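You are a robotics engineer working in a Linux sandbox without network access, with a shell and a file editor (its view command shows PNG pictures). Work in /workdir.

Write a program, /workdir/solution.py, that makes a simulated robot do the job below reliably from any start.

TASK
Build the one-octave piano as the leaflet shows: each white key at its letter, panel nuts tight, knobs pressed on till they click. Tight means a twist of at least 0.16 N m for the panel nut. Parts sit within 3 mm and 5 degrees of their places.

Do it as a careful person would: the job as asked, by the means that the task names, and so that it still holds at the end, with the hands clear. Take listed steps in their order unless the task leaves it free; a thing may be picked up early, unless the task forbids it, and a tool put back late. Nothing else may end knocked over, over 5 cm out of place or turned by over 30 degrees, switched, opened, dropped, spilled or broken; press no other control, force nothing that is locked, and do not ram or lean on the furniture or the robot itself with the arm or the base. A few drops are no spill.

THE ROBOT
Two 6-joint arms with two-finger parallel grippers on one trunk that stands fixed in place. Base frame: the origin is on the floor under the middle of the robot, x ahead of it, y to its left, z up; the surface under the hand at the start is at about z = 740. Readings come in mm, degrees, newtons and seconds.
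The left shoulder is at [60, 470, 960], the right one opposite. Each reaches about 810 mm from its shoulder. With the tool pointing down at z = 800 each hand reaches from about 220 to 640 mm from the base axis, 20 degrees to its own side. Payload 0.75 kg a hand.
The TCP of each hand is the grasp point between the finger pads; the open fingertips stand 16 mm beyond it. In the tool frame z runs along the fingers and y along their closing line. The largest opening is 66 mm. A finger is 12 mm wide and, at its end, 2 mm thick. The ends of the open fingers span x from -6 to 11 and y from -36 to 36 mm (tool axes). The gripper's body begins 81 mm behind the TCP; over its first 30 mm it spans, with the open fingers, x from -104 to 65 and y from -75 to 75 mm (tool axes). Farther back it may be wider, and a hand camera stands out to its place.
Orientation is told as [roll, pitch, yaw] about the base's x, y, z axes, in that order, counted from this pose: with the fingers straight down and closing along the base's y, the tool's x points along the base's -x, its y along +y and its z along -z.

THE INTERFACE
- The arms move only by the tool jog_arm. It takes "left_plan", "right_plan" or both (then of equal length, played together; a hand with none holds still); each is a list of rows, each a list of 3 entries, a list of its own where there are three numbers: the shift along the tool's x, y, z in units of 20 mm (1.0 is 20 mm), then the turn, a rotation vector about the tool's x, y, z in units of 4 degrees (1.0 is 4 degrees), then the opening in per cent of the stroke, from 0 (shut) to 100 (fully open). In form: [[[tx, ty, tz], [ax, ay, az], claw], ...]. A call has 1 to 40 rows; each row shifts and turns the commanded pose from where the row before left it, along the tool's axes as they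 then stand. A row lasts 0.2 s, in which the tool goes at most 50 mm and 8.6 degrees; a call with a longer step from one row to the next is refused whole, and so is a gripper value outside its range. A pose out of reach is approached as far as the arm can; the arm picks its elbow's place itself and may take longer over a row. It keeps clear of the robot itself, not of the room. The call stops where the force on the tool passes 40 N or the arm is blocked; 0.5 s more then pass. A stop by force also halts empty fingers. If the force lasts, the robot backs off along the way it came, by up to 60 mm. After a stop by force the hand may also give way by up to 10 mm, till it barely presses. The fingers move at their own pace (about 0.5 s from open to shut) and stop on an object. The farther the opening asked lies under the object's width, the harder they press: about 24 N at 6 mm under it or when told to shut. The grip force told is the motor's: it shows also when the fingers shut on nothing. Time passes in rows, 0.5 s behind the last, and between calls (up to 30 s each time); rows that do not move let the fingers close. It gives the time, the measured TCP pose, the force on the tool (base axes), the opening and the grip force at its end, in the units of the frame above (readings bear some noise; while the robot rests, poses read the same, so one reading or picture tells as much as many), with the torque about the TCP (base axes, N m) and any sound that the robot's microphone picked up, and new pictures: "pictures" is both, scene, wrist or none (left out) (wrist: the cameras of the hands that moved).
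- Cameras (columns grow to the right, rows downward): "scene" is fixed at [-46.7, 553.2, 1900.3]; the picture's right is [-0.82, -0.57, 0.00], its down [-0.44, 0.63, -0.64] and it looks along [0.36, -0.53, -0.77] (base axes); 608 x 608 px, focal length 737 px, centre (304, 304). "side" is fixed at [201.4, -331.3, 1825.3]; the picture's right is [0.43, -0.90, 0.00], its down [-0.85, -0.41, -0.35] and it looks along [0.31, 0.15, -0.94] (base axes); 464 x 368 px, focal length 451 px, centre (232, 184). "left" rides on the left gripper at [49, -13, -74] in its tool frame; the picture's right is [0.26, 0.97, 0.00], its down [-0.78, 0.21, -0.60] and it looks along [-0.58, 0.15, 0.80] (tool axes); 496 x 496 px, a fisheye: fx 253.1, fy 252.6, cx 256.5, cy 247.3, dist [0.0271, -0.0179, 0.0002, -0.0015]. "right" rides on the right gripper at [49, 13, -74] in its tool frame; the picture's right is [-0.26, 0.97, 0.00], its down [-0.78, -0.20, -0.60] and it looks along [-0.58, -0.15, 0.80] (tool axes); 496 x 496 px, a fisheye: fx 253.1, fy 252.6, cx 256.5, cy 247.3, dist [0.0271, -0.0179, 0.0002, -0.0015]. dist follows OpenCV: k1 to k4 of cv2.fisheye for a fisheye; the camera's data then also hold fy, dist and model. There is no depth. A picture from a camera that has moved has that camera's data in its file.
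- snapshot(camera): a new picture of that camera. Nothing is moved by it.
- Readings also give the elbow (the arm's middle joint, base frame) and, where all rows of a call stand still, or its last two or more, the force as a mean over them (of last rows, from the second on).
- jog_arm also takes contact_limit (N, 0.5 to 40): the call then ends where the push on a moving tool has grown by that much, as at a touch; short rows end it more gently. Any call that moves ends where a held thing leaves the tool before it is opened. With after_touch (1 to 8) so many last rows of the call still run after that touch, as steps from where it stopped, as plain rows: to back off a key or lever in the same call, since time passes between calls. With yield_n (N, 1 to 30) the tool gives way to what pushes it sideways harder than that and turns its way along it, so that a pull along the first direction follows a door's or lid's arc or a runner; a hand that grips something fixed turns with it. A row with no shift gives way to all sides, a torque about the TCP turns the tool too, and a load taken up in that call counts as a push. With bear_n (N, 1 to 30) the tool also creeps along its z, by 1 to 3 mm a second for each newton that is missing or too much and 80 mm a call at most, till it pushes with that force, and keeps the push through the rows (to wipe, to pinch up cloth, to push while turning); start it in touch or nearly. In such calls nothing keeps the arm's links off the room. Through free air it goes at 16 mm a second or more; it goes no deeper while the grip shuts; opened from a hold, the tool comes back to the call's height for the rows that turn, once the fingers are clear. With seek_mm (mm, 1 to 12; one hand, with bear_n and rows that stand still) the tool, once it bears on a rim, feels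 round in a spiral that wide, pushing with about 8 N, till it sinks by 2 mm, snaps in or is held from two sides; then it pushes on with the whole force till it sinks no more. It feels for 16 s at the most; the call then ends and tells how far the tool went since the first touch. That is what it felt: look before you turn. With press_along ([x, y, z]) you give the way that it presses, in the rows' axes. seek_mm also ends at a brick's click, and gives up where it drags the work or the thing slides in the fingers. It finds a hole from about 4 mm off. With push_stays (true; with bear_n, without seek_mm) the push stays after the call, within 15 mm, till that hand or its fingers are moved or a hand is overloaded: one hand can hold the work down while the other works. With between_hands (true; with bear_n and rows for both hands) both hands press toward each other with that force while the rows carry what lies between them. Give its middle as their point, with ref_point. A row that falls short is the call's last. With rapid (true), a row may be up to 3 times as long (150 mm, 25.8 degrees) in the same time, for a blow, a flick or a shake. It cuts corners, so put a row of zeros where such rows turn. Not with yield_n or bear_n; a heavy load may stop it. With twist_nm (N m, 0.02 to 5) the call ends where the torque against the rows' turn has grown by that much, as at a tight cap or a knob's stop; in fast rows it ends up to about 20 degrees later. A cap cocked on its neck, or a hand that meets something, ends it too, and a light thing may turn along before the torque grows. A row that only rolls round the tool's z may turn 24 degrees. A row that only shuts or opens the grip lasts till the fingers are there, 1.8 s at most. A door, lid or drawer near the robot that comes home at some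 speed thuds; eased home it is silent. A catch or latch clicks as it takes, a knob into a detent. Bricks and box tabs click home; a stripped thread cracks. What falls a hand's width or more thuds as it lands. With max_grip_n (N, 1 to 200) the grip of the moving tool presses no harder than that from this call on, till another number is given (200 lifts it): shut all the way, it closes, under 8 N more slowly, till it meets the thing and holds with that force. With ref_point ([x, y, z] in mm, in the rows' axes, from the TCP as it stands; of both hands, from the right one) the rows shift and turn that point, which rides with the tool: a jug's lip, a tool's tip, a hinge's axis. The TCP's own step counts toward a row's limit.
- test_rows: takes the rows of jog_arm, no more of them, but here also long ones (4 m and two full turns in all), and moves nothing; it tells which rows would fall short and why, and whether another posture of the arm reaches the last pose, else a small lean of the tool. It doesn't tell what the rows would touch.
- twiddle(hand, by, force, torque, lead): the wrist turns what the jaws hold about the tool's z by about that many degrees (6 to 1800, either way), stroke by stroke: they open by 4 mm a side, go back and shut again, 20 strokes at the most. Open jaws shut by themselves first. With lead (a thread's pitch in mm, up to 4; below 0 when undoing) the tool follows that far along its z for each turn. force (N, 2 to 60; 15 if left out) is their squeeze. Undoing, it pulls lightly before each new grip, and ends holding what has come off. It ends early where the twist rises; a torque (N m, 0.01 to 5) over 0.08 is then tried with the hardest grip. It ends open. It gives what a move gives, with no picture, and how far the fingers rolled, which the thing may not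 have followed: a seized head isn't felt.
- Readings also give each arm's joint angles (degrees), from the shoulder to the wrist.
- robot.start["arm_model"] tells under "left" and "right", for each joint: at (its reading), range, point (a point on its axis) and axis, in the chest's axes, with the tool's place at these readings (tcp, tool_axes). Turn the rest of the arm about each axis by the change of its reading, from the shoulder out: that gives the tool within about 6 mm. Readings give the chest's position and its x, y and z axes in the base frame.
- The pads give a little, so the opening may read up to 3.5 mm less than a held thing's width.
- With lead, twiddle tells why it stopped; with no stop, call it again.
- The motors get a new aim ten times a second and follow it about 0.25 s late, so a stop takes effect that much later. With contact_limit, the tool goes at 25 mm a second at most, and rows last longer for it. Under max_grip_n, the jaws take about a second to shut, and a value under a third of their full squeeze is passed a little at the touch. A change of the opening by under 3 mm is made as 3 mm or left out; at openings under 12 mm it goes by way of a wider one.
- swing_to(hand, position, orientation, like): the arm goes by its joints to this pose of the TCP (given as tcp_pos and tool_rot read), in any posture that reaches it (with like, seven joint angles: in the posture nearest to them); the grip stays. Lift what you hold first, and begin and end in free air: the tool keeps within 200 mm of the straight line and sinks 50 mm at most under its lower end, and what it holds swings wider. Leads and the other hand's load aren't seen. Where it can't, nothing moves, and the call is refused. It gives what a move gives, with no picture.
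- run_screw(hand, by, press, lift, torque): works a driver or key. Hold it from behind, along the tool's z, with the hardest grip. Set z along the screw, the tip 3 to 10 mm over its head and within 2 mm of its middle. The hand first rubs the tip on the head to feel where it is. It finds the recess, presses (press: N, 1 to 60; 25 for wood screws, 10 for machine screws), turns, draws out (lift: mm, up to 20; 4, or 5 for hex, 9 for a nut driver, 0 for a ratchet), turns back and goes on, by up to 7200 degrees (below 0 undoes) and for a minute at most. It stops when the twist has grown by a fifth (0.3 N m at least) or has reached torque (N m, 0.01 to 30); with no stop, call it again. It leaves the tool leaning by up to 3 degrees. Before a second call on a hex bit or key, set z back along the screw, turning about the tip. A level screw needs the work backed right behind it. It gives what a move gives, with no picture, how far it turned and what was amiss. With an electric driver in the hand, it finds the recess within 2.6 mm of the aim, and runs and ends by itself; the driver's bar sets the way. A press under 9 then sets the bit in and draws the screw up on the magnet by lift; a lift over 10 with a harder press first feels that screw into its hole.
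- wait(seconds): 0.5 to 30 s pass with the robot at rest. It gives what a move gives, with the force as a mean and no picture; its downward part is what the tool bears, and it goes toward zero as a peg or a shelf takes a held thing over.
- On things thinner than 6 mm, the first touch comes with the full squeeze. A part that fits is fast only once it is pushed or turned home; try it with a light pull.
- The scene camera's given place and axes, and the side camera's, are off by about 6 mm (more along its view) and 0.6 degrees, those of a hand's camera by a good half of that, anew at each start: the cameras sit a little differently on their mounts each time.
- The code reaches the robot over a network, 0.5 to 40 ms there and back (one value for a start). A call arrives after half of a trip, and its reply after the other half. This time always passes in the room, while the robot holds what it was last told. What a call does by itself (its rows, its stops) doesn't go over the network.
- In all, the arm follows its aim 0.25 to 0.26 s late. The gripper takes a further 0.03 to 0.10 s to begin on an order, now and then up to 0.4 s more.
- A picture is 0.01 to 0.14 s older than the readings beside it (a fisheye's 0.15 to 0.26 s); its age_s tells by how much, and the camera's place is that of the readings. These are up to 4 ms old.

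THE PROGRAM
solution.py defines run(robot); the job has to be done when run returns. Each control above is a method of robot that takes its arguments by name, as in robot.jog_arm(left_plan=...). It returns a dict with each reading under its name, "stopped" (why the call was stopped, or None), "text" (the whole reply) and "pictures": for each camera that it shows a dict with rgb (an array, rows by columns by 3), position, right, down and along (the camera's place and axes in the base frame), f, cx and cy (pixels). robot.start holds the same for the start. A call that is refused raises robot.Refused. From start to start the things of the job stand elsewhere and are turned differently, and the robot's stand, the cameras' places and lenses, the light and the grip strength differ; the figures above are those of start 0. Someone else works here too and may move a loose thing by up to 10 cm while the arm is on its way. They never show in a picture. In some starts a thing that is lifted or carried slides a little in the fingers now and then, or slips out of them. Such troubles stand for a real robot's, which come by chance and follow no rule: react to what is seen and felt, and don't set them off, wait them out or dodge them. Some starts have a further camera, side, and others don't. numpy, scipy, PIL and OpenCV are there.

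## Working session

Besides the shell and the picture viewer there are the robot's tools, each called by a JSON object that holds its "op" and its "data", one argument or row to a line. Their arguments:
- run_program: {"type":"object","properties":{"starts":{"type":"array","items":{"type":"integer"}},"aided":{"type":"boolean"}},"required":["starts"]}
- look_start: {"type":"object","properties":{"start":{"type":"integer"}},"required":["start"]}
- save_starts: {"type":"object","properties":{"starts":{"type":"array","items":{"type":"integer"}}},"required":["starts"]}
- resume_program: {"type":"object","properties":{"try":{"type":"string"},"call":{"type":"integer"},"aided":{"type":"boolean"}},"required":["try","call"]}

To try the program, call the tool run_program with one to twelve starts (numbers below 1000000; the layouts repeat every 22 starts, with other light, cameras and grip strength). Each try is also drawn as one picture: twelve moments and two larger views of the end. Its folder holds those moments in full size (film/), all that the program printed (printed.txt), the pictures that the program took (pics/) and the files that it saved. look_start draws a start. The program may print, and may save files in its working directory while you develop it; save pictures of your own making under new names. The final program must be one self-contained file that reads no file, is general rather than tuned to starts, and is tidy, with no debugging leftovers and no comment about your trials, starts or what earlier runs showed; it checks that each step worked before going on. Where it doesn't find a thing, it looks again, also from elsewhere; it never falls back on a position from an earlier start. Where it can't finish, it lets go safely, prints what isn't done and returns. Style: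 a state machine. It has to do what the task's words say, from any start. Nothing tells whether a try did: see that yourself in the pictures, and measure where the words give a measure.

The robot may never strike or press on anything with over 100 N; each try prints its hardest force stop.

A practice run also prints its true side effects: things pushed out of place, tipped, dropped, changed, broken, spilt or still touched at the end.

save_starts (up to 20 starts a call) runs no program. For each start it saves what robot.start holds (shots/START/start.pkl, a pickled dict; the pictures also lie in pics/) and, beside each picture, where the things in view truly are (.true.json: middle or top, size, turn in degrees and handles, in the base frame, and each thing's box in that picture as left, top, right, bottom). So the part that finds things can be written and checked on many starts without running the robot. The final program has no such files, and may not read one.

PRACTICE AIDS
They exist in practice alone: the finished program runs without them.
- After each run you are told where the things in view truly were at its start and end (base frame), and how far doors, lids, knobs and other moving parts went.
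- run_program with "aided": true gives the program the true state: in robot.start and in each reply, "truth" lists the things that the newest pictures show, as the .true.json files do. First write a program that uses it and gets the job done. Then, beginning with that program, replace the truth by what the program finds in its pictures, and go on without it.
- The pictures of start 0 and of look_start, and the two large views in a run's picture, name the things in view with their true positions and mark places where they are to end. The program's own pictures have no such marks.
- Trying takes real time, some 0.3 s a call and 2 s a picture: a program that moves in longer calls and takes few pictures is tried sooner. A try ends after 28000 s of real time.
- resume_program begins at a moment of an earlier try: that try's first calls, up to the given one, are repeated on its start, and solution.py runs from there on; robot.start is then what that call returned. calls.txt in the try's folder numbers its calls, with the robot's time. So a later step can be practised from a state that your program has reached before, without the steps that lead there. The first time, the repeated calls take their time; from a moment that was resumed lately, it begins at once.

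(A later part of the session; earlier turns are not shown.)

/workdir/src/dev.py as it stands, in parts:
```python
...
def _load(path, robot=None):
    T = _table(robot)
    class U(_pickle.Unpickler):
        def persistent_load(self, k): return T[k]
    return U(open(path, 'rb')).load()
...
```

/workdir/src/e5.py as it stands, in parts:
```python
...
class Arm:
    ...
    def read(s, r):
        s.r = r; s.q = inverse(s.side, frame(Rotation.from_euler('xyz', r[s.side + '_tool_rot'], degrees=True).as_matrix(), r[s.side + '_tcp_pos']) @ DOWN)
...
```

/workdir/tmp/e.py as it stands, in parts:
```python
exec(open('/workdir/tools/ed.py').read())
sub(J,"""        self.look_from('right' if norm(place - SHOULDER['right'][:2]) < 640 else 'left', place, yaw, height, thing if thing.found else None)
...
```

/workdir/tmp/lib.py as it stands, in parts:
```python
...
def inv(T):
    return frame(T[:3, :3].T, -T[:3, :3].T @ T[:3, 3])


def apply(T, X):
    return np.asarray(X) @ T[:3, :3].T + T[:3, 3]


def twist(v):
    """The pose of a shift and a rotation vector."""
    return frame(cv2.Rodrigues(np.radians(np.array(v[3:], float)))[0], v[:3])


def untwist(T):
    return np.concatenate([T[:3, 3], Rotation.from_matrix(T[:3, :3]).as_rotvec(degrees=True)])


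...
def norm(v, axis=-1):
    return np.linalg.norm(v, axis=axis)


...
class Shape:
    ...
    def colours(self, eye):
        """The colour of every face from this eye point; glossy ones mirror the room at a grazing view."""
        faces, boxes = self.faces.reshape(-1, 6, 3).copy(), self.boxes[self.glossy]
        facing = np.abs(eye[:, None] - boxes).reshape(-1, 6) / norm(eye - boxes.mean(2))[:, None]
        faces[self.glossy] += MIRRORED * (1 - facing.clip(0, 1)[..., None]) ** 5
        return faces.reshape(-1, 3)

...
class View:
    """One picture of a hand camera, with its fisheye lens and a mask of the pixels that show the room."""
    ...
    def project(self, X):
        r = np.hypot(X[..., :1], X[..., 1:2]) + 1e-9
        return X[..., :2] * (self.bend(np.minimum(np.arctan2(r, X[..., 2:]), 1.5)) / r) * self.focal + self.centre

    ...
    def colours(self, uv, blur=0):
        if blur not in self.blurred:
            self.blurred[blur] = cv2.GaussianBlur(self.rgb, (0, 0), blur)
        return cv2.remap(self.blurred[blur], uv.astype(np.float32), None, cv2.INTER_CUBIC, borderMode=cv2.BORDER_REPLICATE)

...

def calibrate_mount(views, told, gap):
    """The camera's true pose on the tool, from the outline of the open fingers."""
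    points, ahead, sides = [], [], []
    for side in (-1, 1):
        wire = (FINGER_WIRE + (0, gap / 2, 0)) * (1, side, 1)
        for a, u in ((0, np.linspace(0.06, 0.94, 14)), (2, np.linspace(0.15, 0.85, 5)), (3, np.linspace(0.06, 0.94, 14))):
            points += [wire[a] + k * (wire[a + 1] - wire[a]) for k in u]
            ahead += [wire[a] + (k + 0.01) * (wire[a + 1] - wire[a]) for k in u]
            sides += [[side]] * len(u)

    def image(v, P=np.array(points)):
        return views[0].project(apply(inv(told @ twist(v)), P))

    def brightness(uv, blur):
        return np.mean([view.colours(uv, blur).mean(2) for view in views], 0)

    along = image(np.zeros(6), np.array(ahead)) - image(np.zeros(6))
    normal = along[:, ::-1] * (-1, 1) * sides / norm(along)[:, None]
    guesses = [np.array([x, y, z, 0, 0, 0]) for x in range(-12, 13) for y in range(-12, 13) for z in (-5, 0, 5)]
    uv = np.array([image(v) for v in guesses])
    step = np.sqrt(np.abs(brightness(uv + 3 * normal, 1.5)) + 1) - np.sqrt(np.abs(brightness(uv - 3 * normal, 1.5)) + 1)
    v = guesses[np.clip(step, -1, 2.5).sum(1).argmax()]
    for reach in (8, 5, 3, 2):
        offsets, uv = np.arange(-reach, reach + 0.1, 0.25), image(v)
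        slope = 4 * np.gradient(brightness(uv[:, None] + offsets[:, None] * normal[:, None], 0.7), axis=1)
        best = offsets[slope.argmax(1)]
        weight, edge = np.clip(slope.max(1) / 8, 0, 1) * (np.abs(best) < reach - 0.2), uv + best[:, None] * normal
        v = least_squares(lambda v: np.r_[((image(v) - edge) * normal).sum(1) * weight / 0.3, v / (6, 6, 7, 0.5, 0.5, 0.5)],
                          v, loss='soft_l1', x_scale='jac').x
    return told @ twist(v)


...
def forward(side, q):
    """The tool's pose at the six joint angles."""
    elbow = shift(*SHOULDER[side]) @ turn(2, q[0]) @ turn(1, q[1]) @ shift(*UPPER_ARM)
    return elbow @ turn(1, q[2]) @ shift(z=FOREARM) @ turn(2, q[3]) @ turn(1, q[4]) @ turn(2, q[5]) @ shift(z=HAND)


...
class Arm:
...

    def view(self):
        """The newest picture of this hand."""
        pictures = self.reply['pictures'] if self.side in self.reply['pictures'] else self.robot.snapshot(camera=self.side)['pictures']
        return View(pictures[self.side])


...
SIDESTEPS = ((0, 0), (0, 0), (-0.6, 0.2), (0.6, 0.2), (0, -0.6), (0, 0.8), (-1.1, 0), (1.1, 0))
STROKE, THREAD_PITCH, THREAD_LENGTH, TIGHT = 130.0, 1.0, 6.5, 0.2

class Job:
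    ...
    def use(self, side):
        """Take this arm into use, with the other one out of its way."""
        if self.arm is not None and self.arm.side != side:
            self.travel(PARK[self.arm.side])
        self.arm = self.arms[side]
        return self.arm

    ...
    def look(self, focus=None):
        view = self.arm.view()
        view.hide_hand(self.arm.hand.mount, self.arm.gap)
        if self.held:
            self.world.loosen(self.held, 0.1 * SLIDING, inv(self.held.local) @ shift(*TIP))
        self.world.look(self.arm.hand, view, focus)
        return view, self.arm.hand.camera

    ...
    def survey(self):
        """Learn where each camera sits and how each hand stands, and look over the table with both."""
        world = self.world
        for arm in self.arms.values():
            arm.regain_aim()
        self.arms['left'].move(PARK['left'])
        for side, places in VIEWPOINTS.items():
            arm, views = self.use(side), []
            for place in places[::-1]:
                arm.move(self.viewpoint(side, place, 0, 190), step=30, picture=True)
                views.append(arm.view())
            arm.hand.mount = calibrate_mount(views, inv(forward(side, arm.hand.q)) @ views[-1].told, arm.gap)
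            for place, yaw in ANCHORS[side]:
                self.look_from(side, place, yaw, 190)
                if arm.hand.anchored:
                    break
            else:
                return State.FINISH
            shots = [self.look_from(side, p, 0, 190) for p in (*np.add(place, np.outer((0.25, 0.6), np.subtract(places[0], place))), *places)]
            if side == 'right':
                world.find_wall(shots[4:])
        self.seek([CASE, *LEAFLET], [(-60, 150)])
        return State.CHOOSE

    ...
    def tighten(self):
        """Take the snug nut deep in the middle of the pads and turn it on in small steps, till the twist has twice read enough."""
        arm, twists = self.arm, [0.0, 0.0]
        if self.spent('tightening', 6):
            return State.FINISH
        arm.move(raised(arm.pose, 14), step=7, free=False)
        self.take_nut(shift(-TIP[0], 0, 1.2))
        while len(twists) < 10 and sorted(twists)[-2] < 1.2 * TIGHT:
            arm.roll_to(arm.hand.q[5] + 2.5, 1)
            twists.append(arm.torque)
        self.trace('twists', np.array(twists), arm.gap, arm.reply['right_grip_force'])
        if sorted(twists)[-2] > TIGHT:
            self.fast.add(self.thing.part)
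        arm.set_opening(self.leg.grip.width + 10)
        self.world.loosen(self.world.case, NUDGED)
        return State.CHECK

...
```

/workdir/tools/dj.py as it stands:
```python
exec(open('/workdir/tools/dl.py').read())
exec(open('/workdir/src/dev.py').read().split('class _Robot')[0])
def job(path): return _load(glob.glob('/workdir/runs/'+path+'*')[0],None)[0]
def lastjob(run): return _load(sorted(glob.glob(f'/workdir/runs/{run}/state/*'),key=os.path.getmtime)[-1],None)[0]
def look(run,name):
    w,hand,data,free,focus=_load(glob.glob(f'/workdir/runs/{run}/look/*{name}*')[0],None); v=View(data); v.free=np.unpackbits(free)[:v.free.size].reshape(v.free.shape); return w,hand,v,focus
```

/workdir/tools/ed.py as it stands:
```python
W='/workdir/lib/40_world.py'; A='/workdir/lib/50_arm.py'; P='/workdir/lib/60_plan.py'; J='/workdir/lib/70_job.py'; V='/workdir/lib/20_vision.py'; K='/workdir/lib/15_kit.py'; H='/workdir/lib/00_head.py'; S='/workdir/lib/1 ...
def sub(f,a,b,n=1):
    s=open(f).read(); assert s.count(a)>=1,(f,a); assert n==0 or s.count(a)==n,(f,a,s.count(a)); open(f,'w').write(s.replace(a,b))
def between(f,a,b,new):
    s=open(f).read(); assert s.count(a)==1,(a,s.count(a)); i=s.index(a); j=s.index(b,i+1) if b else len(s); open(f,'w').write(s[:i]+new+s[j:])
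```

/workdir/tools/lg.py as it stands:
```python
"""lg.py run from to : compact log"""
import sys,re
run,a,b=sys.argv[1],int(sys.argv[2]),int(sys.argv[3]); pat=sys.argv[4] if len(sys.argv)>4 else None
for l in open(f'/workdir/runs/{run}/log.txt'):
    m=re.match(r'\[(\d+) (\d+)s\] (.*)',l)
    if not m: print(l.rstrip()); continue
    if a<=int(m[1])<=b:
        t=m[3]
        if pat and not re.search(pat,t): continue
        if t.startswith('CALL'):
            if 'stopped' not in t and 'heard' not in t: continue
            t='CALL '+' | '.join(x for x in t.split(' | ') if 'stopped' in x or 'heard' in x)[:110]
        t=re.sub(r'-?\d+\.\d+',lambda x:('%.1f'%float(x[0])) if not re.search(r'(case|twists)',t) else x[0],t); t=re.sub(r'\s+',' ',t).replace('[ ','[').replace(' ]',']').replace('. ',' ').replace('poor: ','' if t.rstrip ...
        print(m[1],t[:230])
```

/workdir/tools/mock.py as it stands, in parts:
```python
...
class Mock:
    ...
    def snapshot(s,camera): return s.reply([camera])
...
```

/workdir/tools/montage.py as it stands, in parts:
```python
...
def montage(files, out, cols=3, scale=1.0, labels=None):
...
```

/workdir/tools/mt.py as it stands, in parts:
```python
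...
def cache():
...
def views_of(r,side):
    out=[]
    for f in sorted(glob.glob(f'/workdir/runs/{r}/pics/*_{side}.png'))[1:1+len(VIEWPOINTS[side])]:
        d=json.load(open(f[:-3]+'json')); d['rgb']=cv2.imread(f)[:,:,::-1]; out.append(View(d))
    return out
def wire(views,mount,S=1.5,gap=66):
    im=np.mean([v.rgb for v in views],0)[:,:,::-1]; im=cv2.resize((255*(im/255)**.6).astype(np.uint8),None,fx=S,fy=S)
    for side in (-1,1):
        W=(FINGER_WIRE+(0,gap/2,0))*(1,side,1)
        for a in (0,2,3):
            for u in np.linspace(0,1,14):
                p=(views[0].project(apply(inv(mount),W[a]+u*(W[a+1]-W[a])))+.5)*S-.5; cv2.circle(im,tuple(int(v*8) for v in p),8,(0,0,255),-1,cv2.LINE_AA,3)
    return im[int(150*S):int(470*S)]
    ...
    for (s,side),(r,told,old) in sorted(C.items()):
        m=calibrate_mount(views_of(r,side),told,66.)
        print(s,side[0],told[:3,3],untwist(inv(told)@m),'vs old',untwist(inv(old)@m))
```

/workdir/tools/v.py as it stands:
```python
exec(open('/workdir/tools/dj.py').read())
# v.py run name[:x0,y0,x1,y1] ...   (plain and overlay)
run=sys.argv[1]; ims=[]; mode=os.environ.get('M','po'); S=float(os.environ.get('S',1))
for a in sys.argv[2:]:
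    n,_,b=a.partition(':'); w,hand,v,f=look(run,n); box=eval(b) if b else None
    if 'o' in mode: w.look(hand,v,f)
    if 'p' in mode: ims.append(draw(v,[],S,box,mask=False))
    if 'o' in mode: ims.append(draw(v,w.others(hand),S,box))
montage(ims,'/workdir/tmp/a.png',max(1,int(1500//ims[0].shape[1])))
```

```bash
cd /workdir; python - <<'E'
exec(open('/workdir/tools/mt.py').read().split("if __name__")[0])
for f in sorted(glob.glob('/workdir/runs/032_start33/look/*'))[:12]:
    w,hand,data,free,focus=_load(f,None); T=inv(forward(hand.side,hand.q))@View(data).told
    print(hand.side,T[:3,3],T[:3,2],hand.q)
C=cache(); r,told,old=C[33,'right']; V=views_of(r,'right')
m=calibrate_mount(V,told,66.)
print(m[:3,3],old[:3,3])
montage([wire(V,old),wire(V,m)],'/workdir/tmp/a.png',2)
E
```

```text
right [ 44.47  12.39 -67.95] [-0.58 -0.15  0.8 ] [32.26 54.59 27.26  0.08 98.33 22.37]
right [ 44.86  12.17 -67.89] [-0.58 -0.15  0.8 ] [34.61 42.26 51.8   1.96 85.08 34.36]
right [ 44.42  12.02 -67.91] [-0.58 -0.15  0.8 ] [38.04 29.97 72.76  1.85 76.   37.61]
right [ 45.04  12.19 -67.93] [-0.58 -0.15  0.8 ] [43.12 18.92 90.49  1.97 68.91 42.04]
right [ 44.75  12.05 -68.07] [-0.58 -0.15  0.8 ] [31.78 32.98 67.89  2.03 77.58 30.76]
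right [ 44.61  12.34 -68.02] [-0.58 -0.15  0.8 ] [14.95 30.85 71.34  1.77 76.45 13.84]
right [ 44.59  11.95 -68.08] [-0.58 -0.15  0.8 ] [-1.28 31.39 71.12  1.7  76.05 -2.49]
right [ 44.57  12.23 -68.08] [-0.58 -0.15  0.8 ] [ -1.96  -3.94 120.82   1.72  61.01  -3.59]
right [ 44.83  12.08 -67.94] [-0.58 -0.15  0.8 ] [ 29.2  -12.25 129.66   2.    60.17  28.02]
right [ 44.68  12.45 -68.11] [-0.58 -0.15  0.8 ] [ 55.66  10.11 103.34   1.79  64.76  54.43]
left [ 49.03 -13.34 -74.48] [-0.58  0.15  0.8 ] [-49.8   56.14  24.21   0.1  100.05   0.22]
left [ 49.2  -13.18 -74.34] [-0.58  0.15  0.8 ] [-50.49  50.67  35.73   1.87  93.34 -50.19]
[ 53.93  17.52 -79.61] [ 52.62  12.76 -73.77]
```

View /workdir/tmp/a.png

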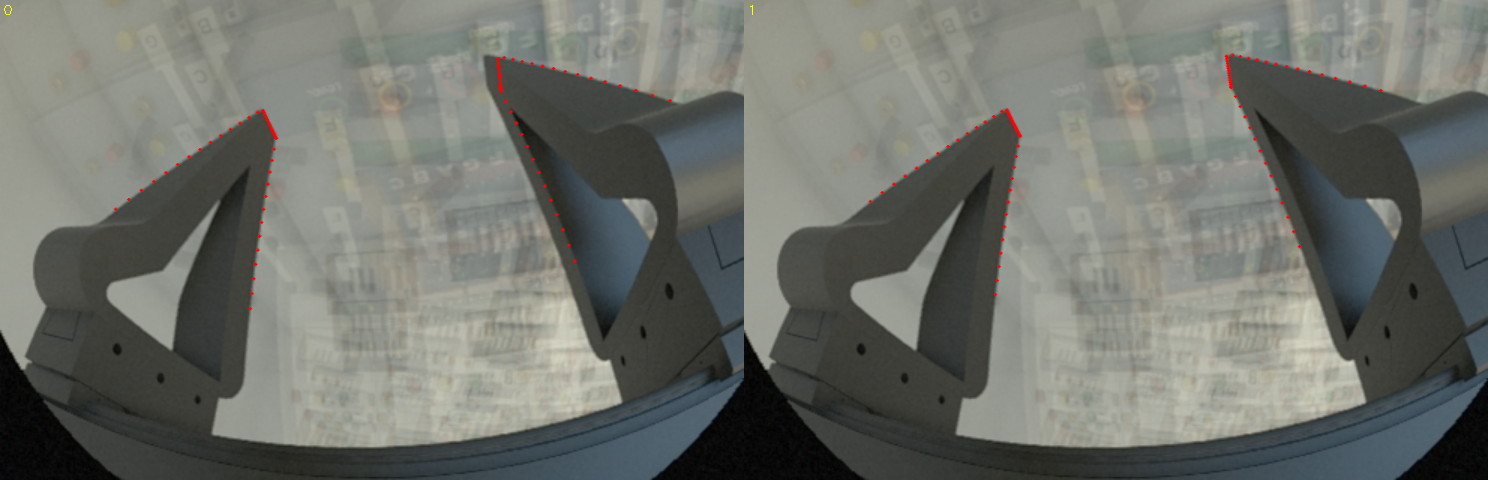

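```bash
cd /workdir; python - <<'E'
exec(open('/workdir/tools/ed.py').read())
between(V,"    def image(v, P=np.array(points)):","    for reach in (8, 5, 3, 2):",'''    def image(v, P=np.array(points)):
        return view.project(apply(inv(told @ twist(v)), P))

    def brightness(uv, blur):
        return view.colours(uv, blur).mean(2)

    along = image(np.zeros(6), np.array(ahead)) - image(np.zeros(6))
    normal = along[:, ::-1] * (-1, 1) * sides / norm(along)[:, None]
    guesses = np.array(list(itertools.product(range(-15, 16), range(-15, 16), range(-24, 25, 3))))
    uv = view.project(apply(inv(told), points) - guesses[:, None])
    step = np.sqrt(np.abs(brightness(uv + 3 * normal, 1.5)) + 1) - np.sqrt(np.abs(brightness(uv - 3 * normal, 1.5)) + 1)
    v = np.r_[guesses[np.clip(step, -1, 2.5).sum(1).argmax()], 0, 0, 0]
''')
sub(V,'''def calibrate_mount(views, told, gap):
    """The camera's true pose on the tool, from the outline of the open fingers."""
    points, ahead, sides = [], [], []
''','''def calibrate_mount(pictures, tool, gap):
    """The camera's true pose on the tool, from the outline of the open fingers in the mean of some pictures."""
    view = View({**pictures[-1], 'rgb': np.mean([picture['rgb'] for picture in pictures], 0)})
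    points, ahead, sides, told = [], [], [], inv(tool) @ view.told
''')
sub(V,"v / (6, 6, 7, 0.5, 0.5, 0.5)","v / (6, 6, 10, 0.5, 0.5, 0.5)")
sub(A,'''    def view(self):
        """The newest picture of this hand."""
        pictures = self.reply['pictures'] if self.side in self.reply['pictures'] else self.robot.snapshot(camera=self.side)['pictures']
        return View(pictures[self.side])
''','''    def picture(self):
        """The newest picture of this hand."""
        reply = self.reply if self.side in self.reply['pictures'] else self.robot.snapshot(camera=self.side)
        return reply['pictures'][self.side]
''')
sub(J,"view = self.arm.view()","view = View(self.arm.picture())")
sub(J,"arm, views = self.use(side), []","arm, pictures = self.use(side), []")
sub(J,"views.append(arm.view())","pictures.append(arm.picture())")
sub(J,"calibrate_mount(views, inv(forward(side, arm.hand.q)) @ views[-1].told, arm.gap)","calibrate_mount(pictures, forward(side, arm.hand.q), arm.gap)")
sub(J,"if sorted(twists)[-2] > TIGHT:","if np.mean(sorted(twists)[-2:]) > TIGHT:")
sub(J,"while len(twists) < 10 and sorted(twists)[-2] < 1.2 * TIGHT:","while len(twists) < 13 and sorted(twists)[-2] < 1.3 * TIGHT:")
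sub(J,"130.0, 1.0, 6.5, 0.2","130.0, 1.0, 6.5, 0.175")
sub('/workdir/tools/mt.py',"""        m=calibrate_mount(views_of(r,side),told,66.)
        print(s,side[0],told[:3,3],untwist(inv(told)@m),'vs old',untwist(inv(old)@m))""","""        V=views_of(r,side); pics=[dict(rgb=v.rgb,f=v.focal[0],fy=v.focal[1],cx=v.centre[0],cy=v.centre[1],dist=v.dist,right=told[:3,0],down=told[:3,1],along=told[:3,2],position=told[:3,3]) for v in V]
        t0=time.time(); m=calibrate_mount(pics,np.eye(4),66.); d=untwist(inv(old)@m)
        if np.abs(d).max()>0.45: print(s,side[0],told[:3,3],untwist(inv(told)@m),'vs old',d,time.time()-t0)""")
E
python tools/mt.py; python tools/lg.py 032_start41 268 340 | cut -c1-170 | head -30;  python tools/lg.py 032_start45 1 740 'nut|TROUB|FIND' | cut -c1-170 | grep -v '  nut\|SCREW\|look.*left nut 0' | tail -42 | head -30
```

```text
33 r [ 44.47  12.39 -67.95] [  2.42  -1.53 -15.54   0.15  -0.09   0.23] vs old [ 4.24  1.43 -6.03 -0.03 -1.09  0.91] 0.18064093589782715
36 r [ 48.35  13.63 -74.17] [-3.62 -4.15  5.82 -0.06 -0.35 -0.31] vs old [ 0.67 -0.07 -0.27 -0.04 -0.37  0.  ] 0.17458581924438477
270  down [-0.0 0.3 -0.3]
272 FIT key A 
273 CALL stopped in row 16 (right hand): the held thing left the tool; the commanded pose is now the measured one
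273  TROUBLE the right arm was stopped (stopped in row 16 (right hand): the held thing left the tool; the commanded pose is now the measured one)
273 RECOVER key A 
275 look 0275_072 r 0.7s jump 0.6 case 0.65/739 
275 FIND key A 
278 look 0278_073 r 1.0s jump 0.7 case 0.64/827 
279 look 0279_074 r 1.4s jump 0.5 case 0.66/818 
280 look 0280_075 r 1.2s jump 0.8 case 0.70/1035 
281 look 0281_076 r 1.0s jump 0.2 case 0.65/913 
282 look 0282_077 r 0.9s jump 0.4 case 0.64/1215 
283 look 0283_078 r 0.6s jump 0.3 case 0.61/549 
284 look 0284_079 r 0.5s jump 0.5 case 0.50/44 
285 look 0285_080 r 0.5s jump 0.7 case 0.62/80 
286 look 0286_081 r 0.7s jump 0.3 case 0.59/112 
287 look 0287_082 r 1.2s jump 0.5 case 0.66/838 
289 look 0289_083 l 0.8s jump 0.1 case 0.61/251 
290 look 0290_084 l 0.5s jump 0.2 case 0.66/338 
291 look 0291_085 l 0.6s jump 0.4 case 0.00/0 
292 look 0292_086 l 0.5s jump 0.6 case 0.02/0 
295 look 0295_087 l 0.7s jump 0.5 case 0.09/3 
296 look 0296_088 l 1.2s jump 0.2 case 0.51/20 
300 look 0300_089 r 1.1s jump 0.1 case 0.71/968 
301 look 0301_090 r 0.7s jump 0.3 case 0.73/1196 
302 look 0302_091 r 0.5s jump 0.7 case 0.60/261 
303 look 0303_092 r 0.5s jump 0.7 case 0.00/0 
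304 look 0304_093 r 0.5s jump 0.8 case 0.00/0 
305 look 0305_094 r 0.8s jump 0.4 case 0.62/249 
306 look 0306_095 r 1.0s jump 0.5 case 0.68/306 
18 look 0018_008 r 2.1s jump 0.5 case 0.69/95 +left nut +right nut +red knob 
225  TROUBLE the left arm was stopped (stopped in row 5 (left hand): the held thing left the tool; the commanded pose is now the measured one)
401 look 0401_097 r 0.6s jump 1.2 case 0.58/71 black key 3 0.55/95 poor:right nut 0.30/31
455 FIND black key 5 
561 PICK left nut right tip [1.9 -3.2 4.] lean -0 head -60 span 23 open 35 
571 FIT left nut 
572  TROUBLE the right arm was stopped (stopped in row 7 (right hand): the held thing left the tool; the commanded pose is now the measured one)
572 RECOVER left nut 
574 PICK left nut right tip [-3.2 -1.9 4.] lean -0 head -150 span 23 open 35 
583 FIT left nut 
648 TIGHTEN left nut 
666 CHECK left nut 
668 PICK right nut right tip [-1.9 3.2 4.] lean -0 head 120 span 23 open 35 
670 look 0670_154 r 0.3s jump 1.0 case 0.00/0 right nut 0.00/0 -right nut 
670 FIND right nut 
723 FINISH right nut 
```

```bash
cd /workdir; python tools/lg.py 032_start45 561 680 'look' | cut -c1-170 | grep '[+-][a-z]\|poor'; M=o S=1 python tools/v.py 032_start45 0574_ 0577_ 0670_ ; cp tmp/a.png tmp/b.png;  M=p S=1 python tools/v.py 032_start41 0275_ 0278_ 0279_; python -c "
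import cv2,numpy as np; cv2.imwrite('/workdir/tmp/a.png',np.vstack([cv2.imread('/workdir/tmp/b.png'),cv2.imread('/workdir/tmp/a.png')]))"
```

```text
561 look 0561_137 r 0.3s jump 0.1 case 0.75/1056 top panel 0.73/295 poor:black key 2 0.25/50
577 look 0577_140 r 0.4s jump 1.0 case 0.61/269 left nut 0.72/56 +right nut 
584 look 0584_141 r 0.2s jump 0.2 case 0.71/596 left nut 0.77/47 poor:black key 1 0.20/57
586 look 0586_142 r 0.2s jump 0.2 case 0.70/562 left nut 0.83/47 poor:black key 1 0.21/60
590 look 0590_143 r 0.2s jump 0.1 case 0.69/509 left nut 0.83/47 poor:black key 2 0.34/47,black key 1 0.28/61
670 look 0670_154 r 0.3s jump 1.0 case 0.00/0 right nut 0.00/0 -right nut 
```

View /workdir/tmp/a.png

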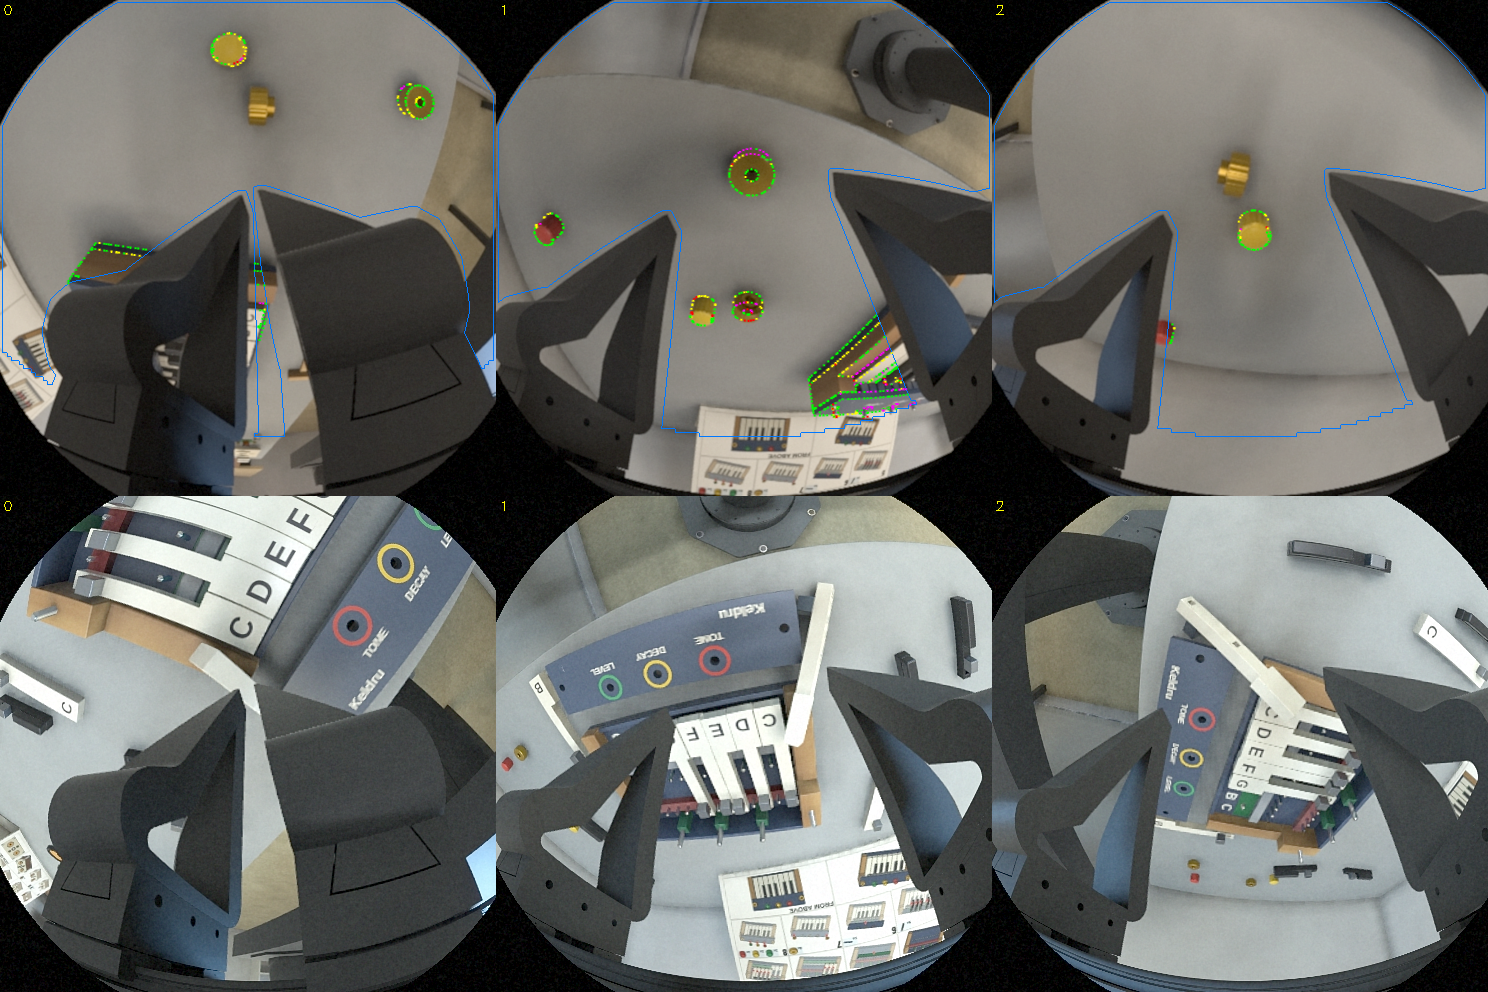

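```bash
cd /workdir; cp -r lib old/lib_ctx_g2; grep -n "\.faces\|palette(\|\.outline(\|\.others(\|\.scene(\|fit(\|likeness(\|edges\[" lib/*.py src/dev.py tools/{mock,v,vv,dl,ih,ag,lay,why}.py | cut -c1-170; wc -l tools/mock.py
```

```text
lib/10_shapes.py:19:        self.faces = np.array([np.multiply(PAINT[s[-1]], k) for s in (*boxes, *posts, *strokes) for k in shade])
lib/10_shapes.py:64:        faces, boxes = self.faces.reshape(-1, 6, 3).copy(), self.boxes[self.glossy]
lib/20_vision.py:110:def palette(scene):
lib/20_vision.py:133:            P, tangent, trust = shape.outline(inv(T)[:3, 3])
lib/20_vision.py:158:        colours, first = palette(scene)
lib/20_vision.py:214:def fit(view, shape, T, sigma, others=(), about=np.eye(4)):
lib/20_vision.py:243:def likeness(view, shape, T, box, others=()):
lib/20_vision.py:249:    colours, first = palette(scene)
lib/20_vision.py:282:        colours = np.where(np.isfinite(far)[:, None], shape.faces[face], PAINT['table']).reshape(len(y), len(x), 3)
lib/40_world.py:110:            self.front = min(apply(t.pose, t.shape.edges[:, :3])[:, 0].min() for t in self.things if t.found) + 5
lib/40_world.py:117:        return apply(pose, shape.edges[:, :3])[:, 0].min() > self.front - 45 and (x < 100 or abs(y) > 170)
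lib/40_world.py:201:        return self.scene(hand, [t for t in self.things if t.found and t not in without])
lib/40_world.py:241:        T, agreement, edges = fit(view, self.shape_of(thing), inv(hand.camera) @ thing.pose, sigma, self.others(hand, thing), about)
lib/40_world.py:285:            scene, sway, last = self.scene(hand, things), self.sway(hand), reach < 3
lib/40_world.py:332:        before, top = self.save(), TopView(view, hand.camera, self.others(hand), 20 + len(self.family(self.case)) / 2)
lib/40_world.py:347:                tops[height] = TopView(view, hand.camera, self.others(hand), height)
lib/40_world.py:362:        camera, others, best = hand.camera, self.others(hand), (0.0, None, None)
lib/40_world.py:366:            T, agreement, edges = fit(view, variant.shape, start, (5, 7, 0.5, 0.2, 0.2, 5), others)
lib/40_world.py:368:            score = agreement + likeness(view, variant.shape, T, (lo[0], hi[0], lo[1], hi[1], min(hi[2] - 4, 12)), others)
lib/40_world.py:382:        others, scores, poses = self.others(hand, thing), [], {}
lib/40_world.py:385:            poses[part], agreement, _ = fit(view, part.shape, start, (3, 1.5, 0.3, 0.1, 0.1, 2), others)
lib/40_world.py:386:            scores.append(agreement + likeness(view, part.shape, poses[part], (-9, 9, -60, -42, KEY_HEIGHT), others))
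lib/60_plan.py:79:    return shape.edges[::3, :3]
lib/60_plan.py:199:        X = spread_out(poses, thing.shape.edges[::8, :3])
lib/60_plan.py:245:        rim, inside = np.vstack([CASE.shape.edges[::3, :3] * (1, 1, 0) + (0, 0, z) for z in (1, 18)]), [*self.world.family(case), *without]
lib/70_job.py:294:    def fit(self):
tools/mock.py:24:        scene=[(p.shape,inv(cam)@T) for p,T in s.T.items()]; _,t,f=render(scene,s.rays[h]); col,first=palette(scene)
tools/v.py:8:    if 'o' in mode: ims.append(draw(v,w.others(hand),S,box))
tools/vv.py:9:    ims.append(draw(v,w.others(hand),S,(c[0]-R,c[1]-R,c[0]+R,c[1]+R),mask=False)[:int(2*R*S)-1,:int(2*R*S)-1])
tools/lay.py:22:        for b,c in zip(part.shape.boxes,part.shape.faces[5::6]):
tools/lay.py:25:        if part.shape.round: cv2.circle(im,f(T[:3,3]),int(part.shape.hi[0]*k),tuple(float(v) for v in part.shape.faces[5][::-1]),-1)
tools/why.py:8:        for p in px(apply(t.pose,t.shape.edges[:,:3])): cv2.circle(im,tuple(p),1,col,-1)
tools/why.py:11:        for p in px(apply(T,sh.edges[:,:3])): cv2.circle(im,tuple(p),1,(0,150,0),-1)
65 tools/mock.py
```

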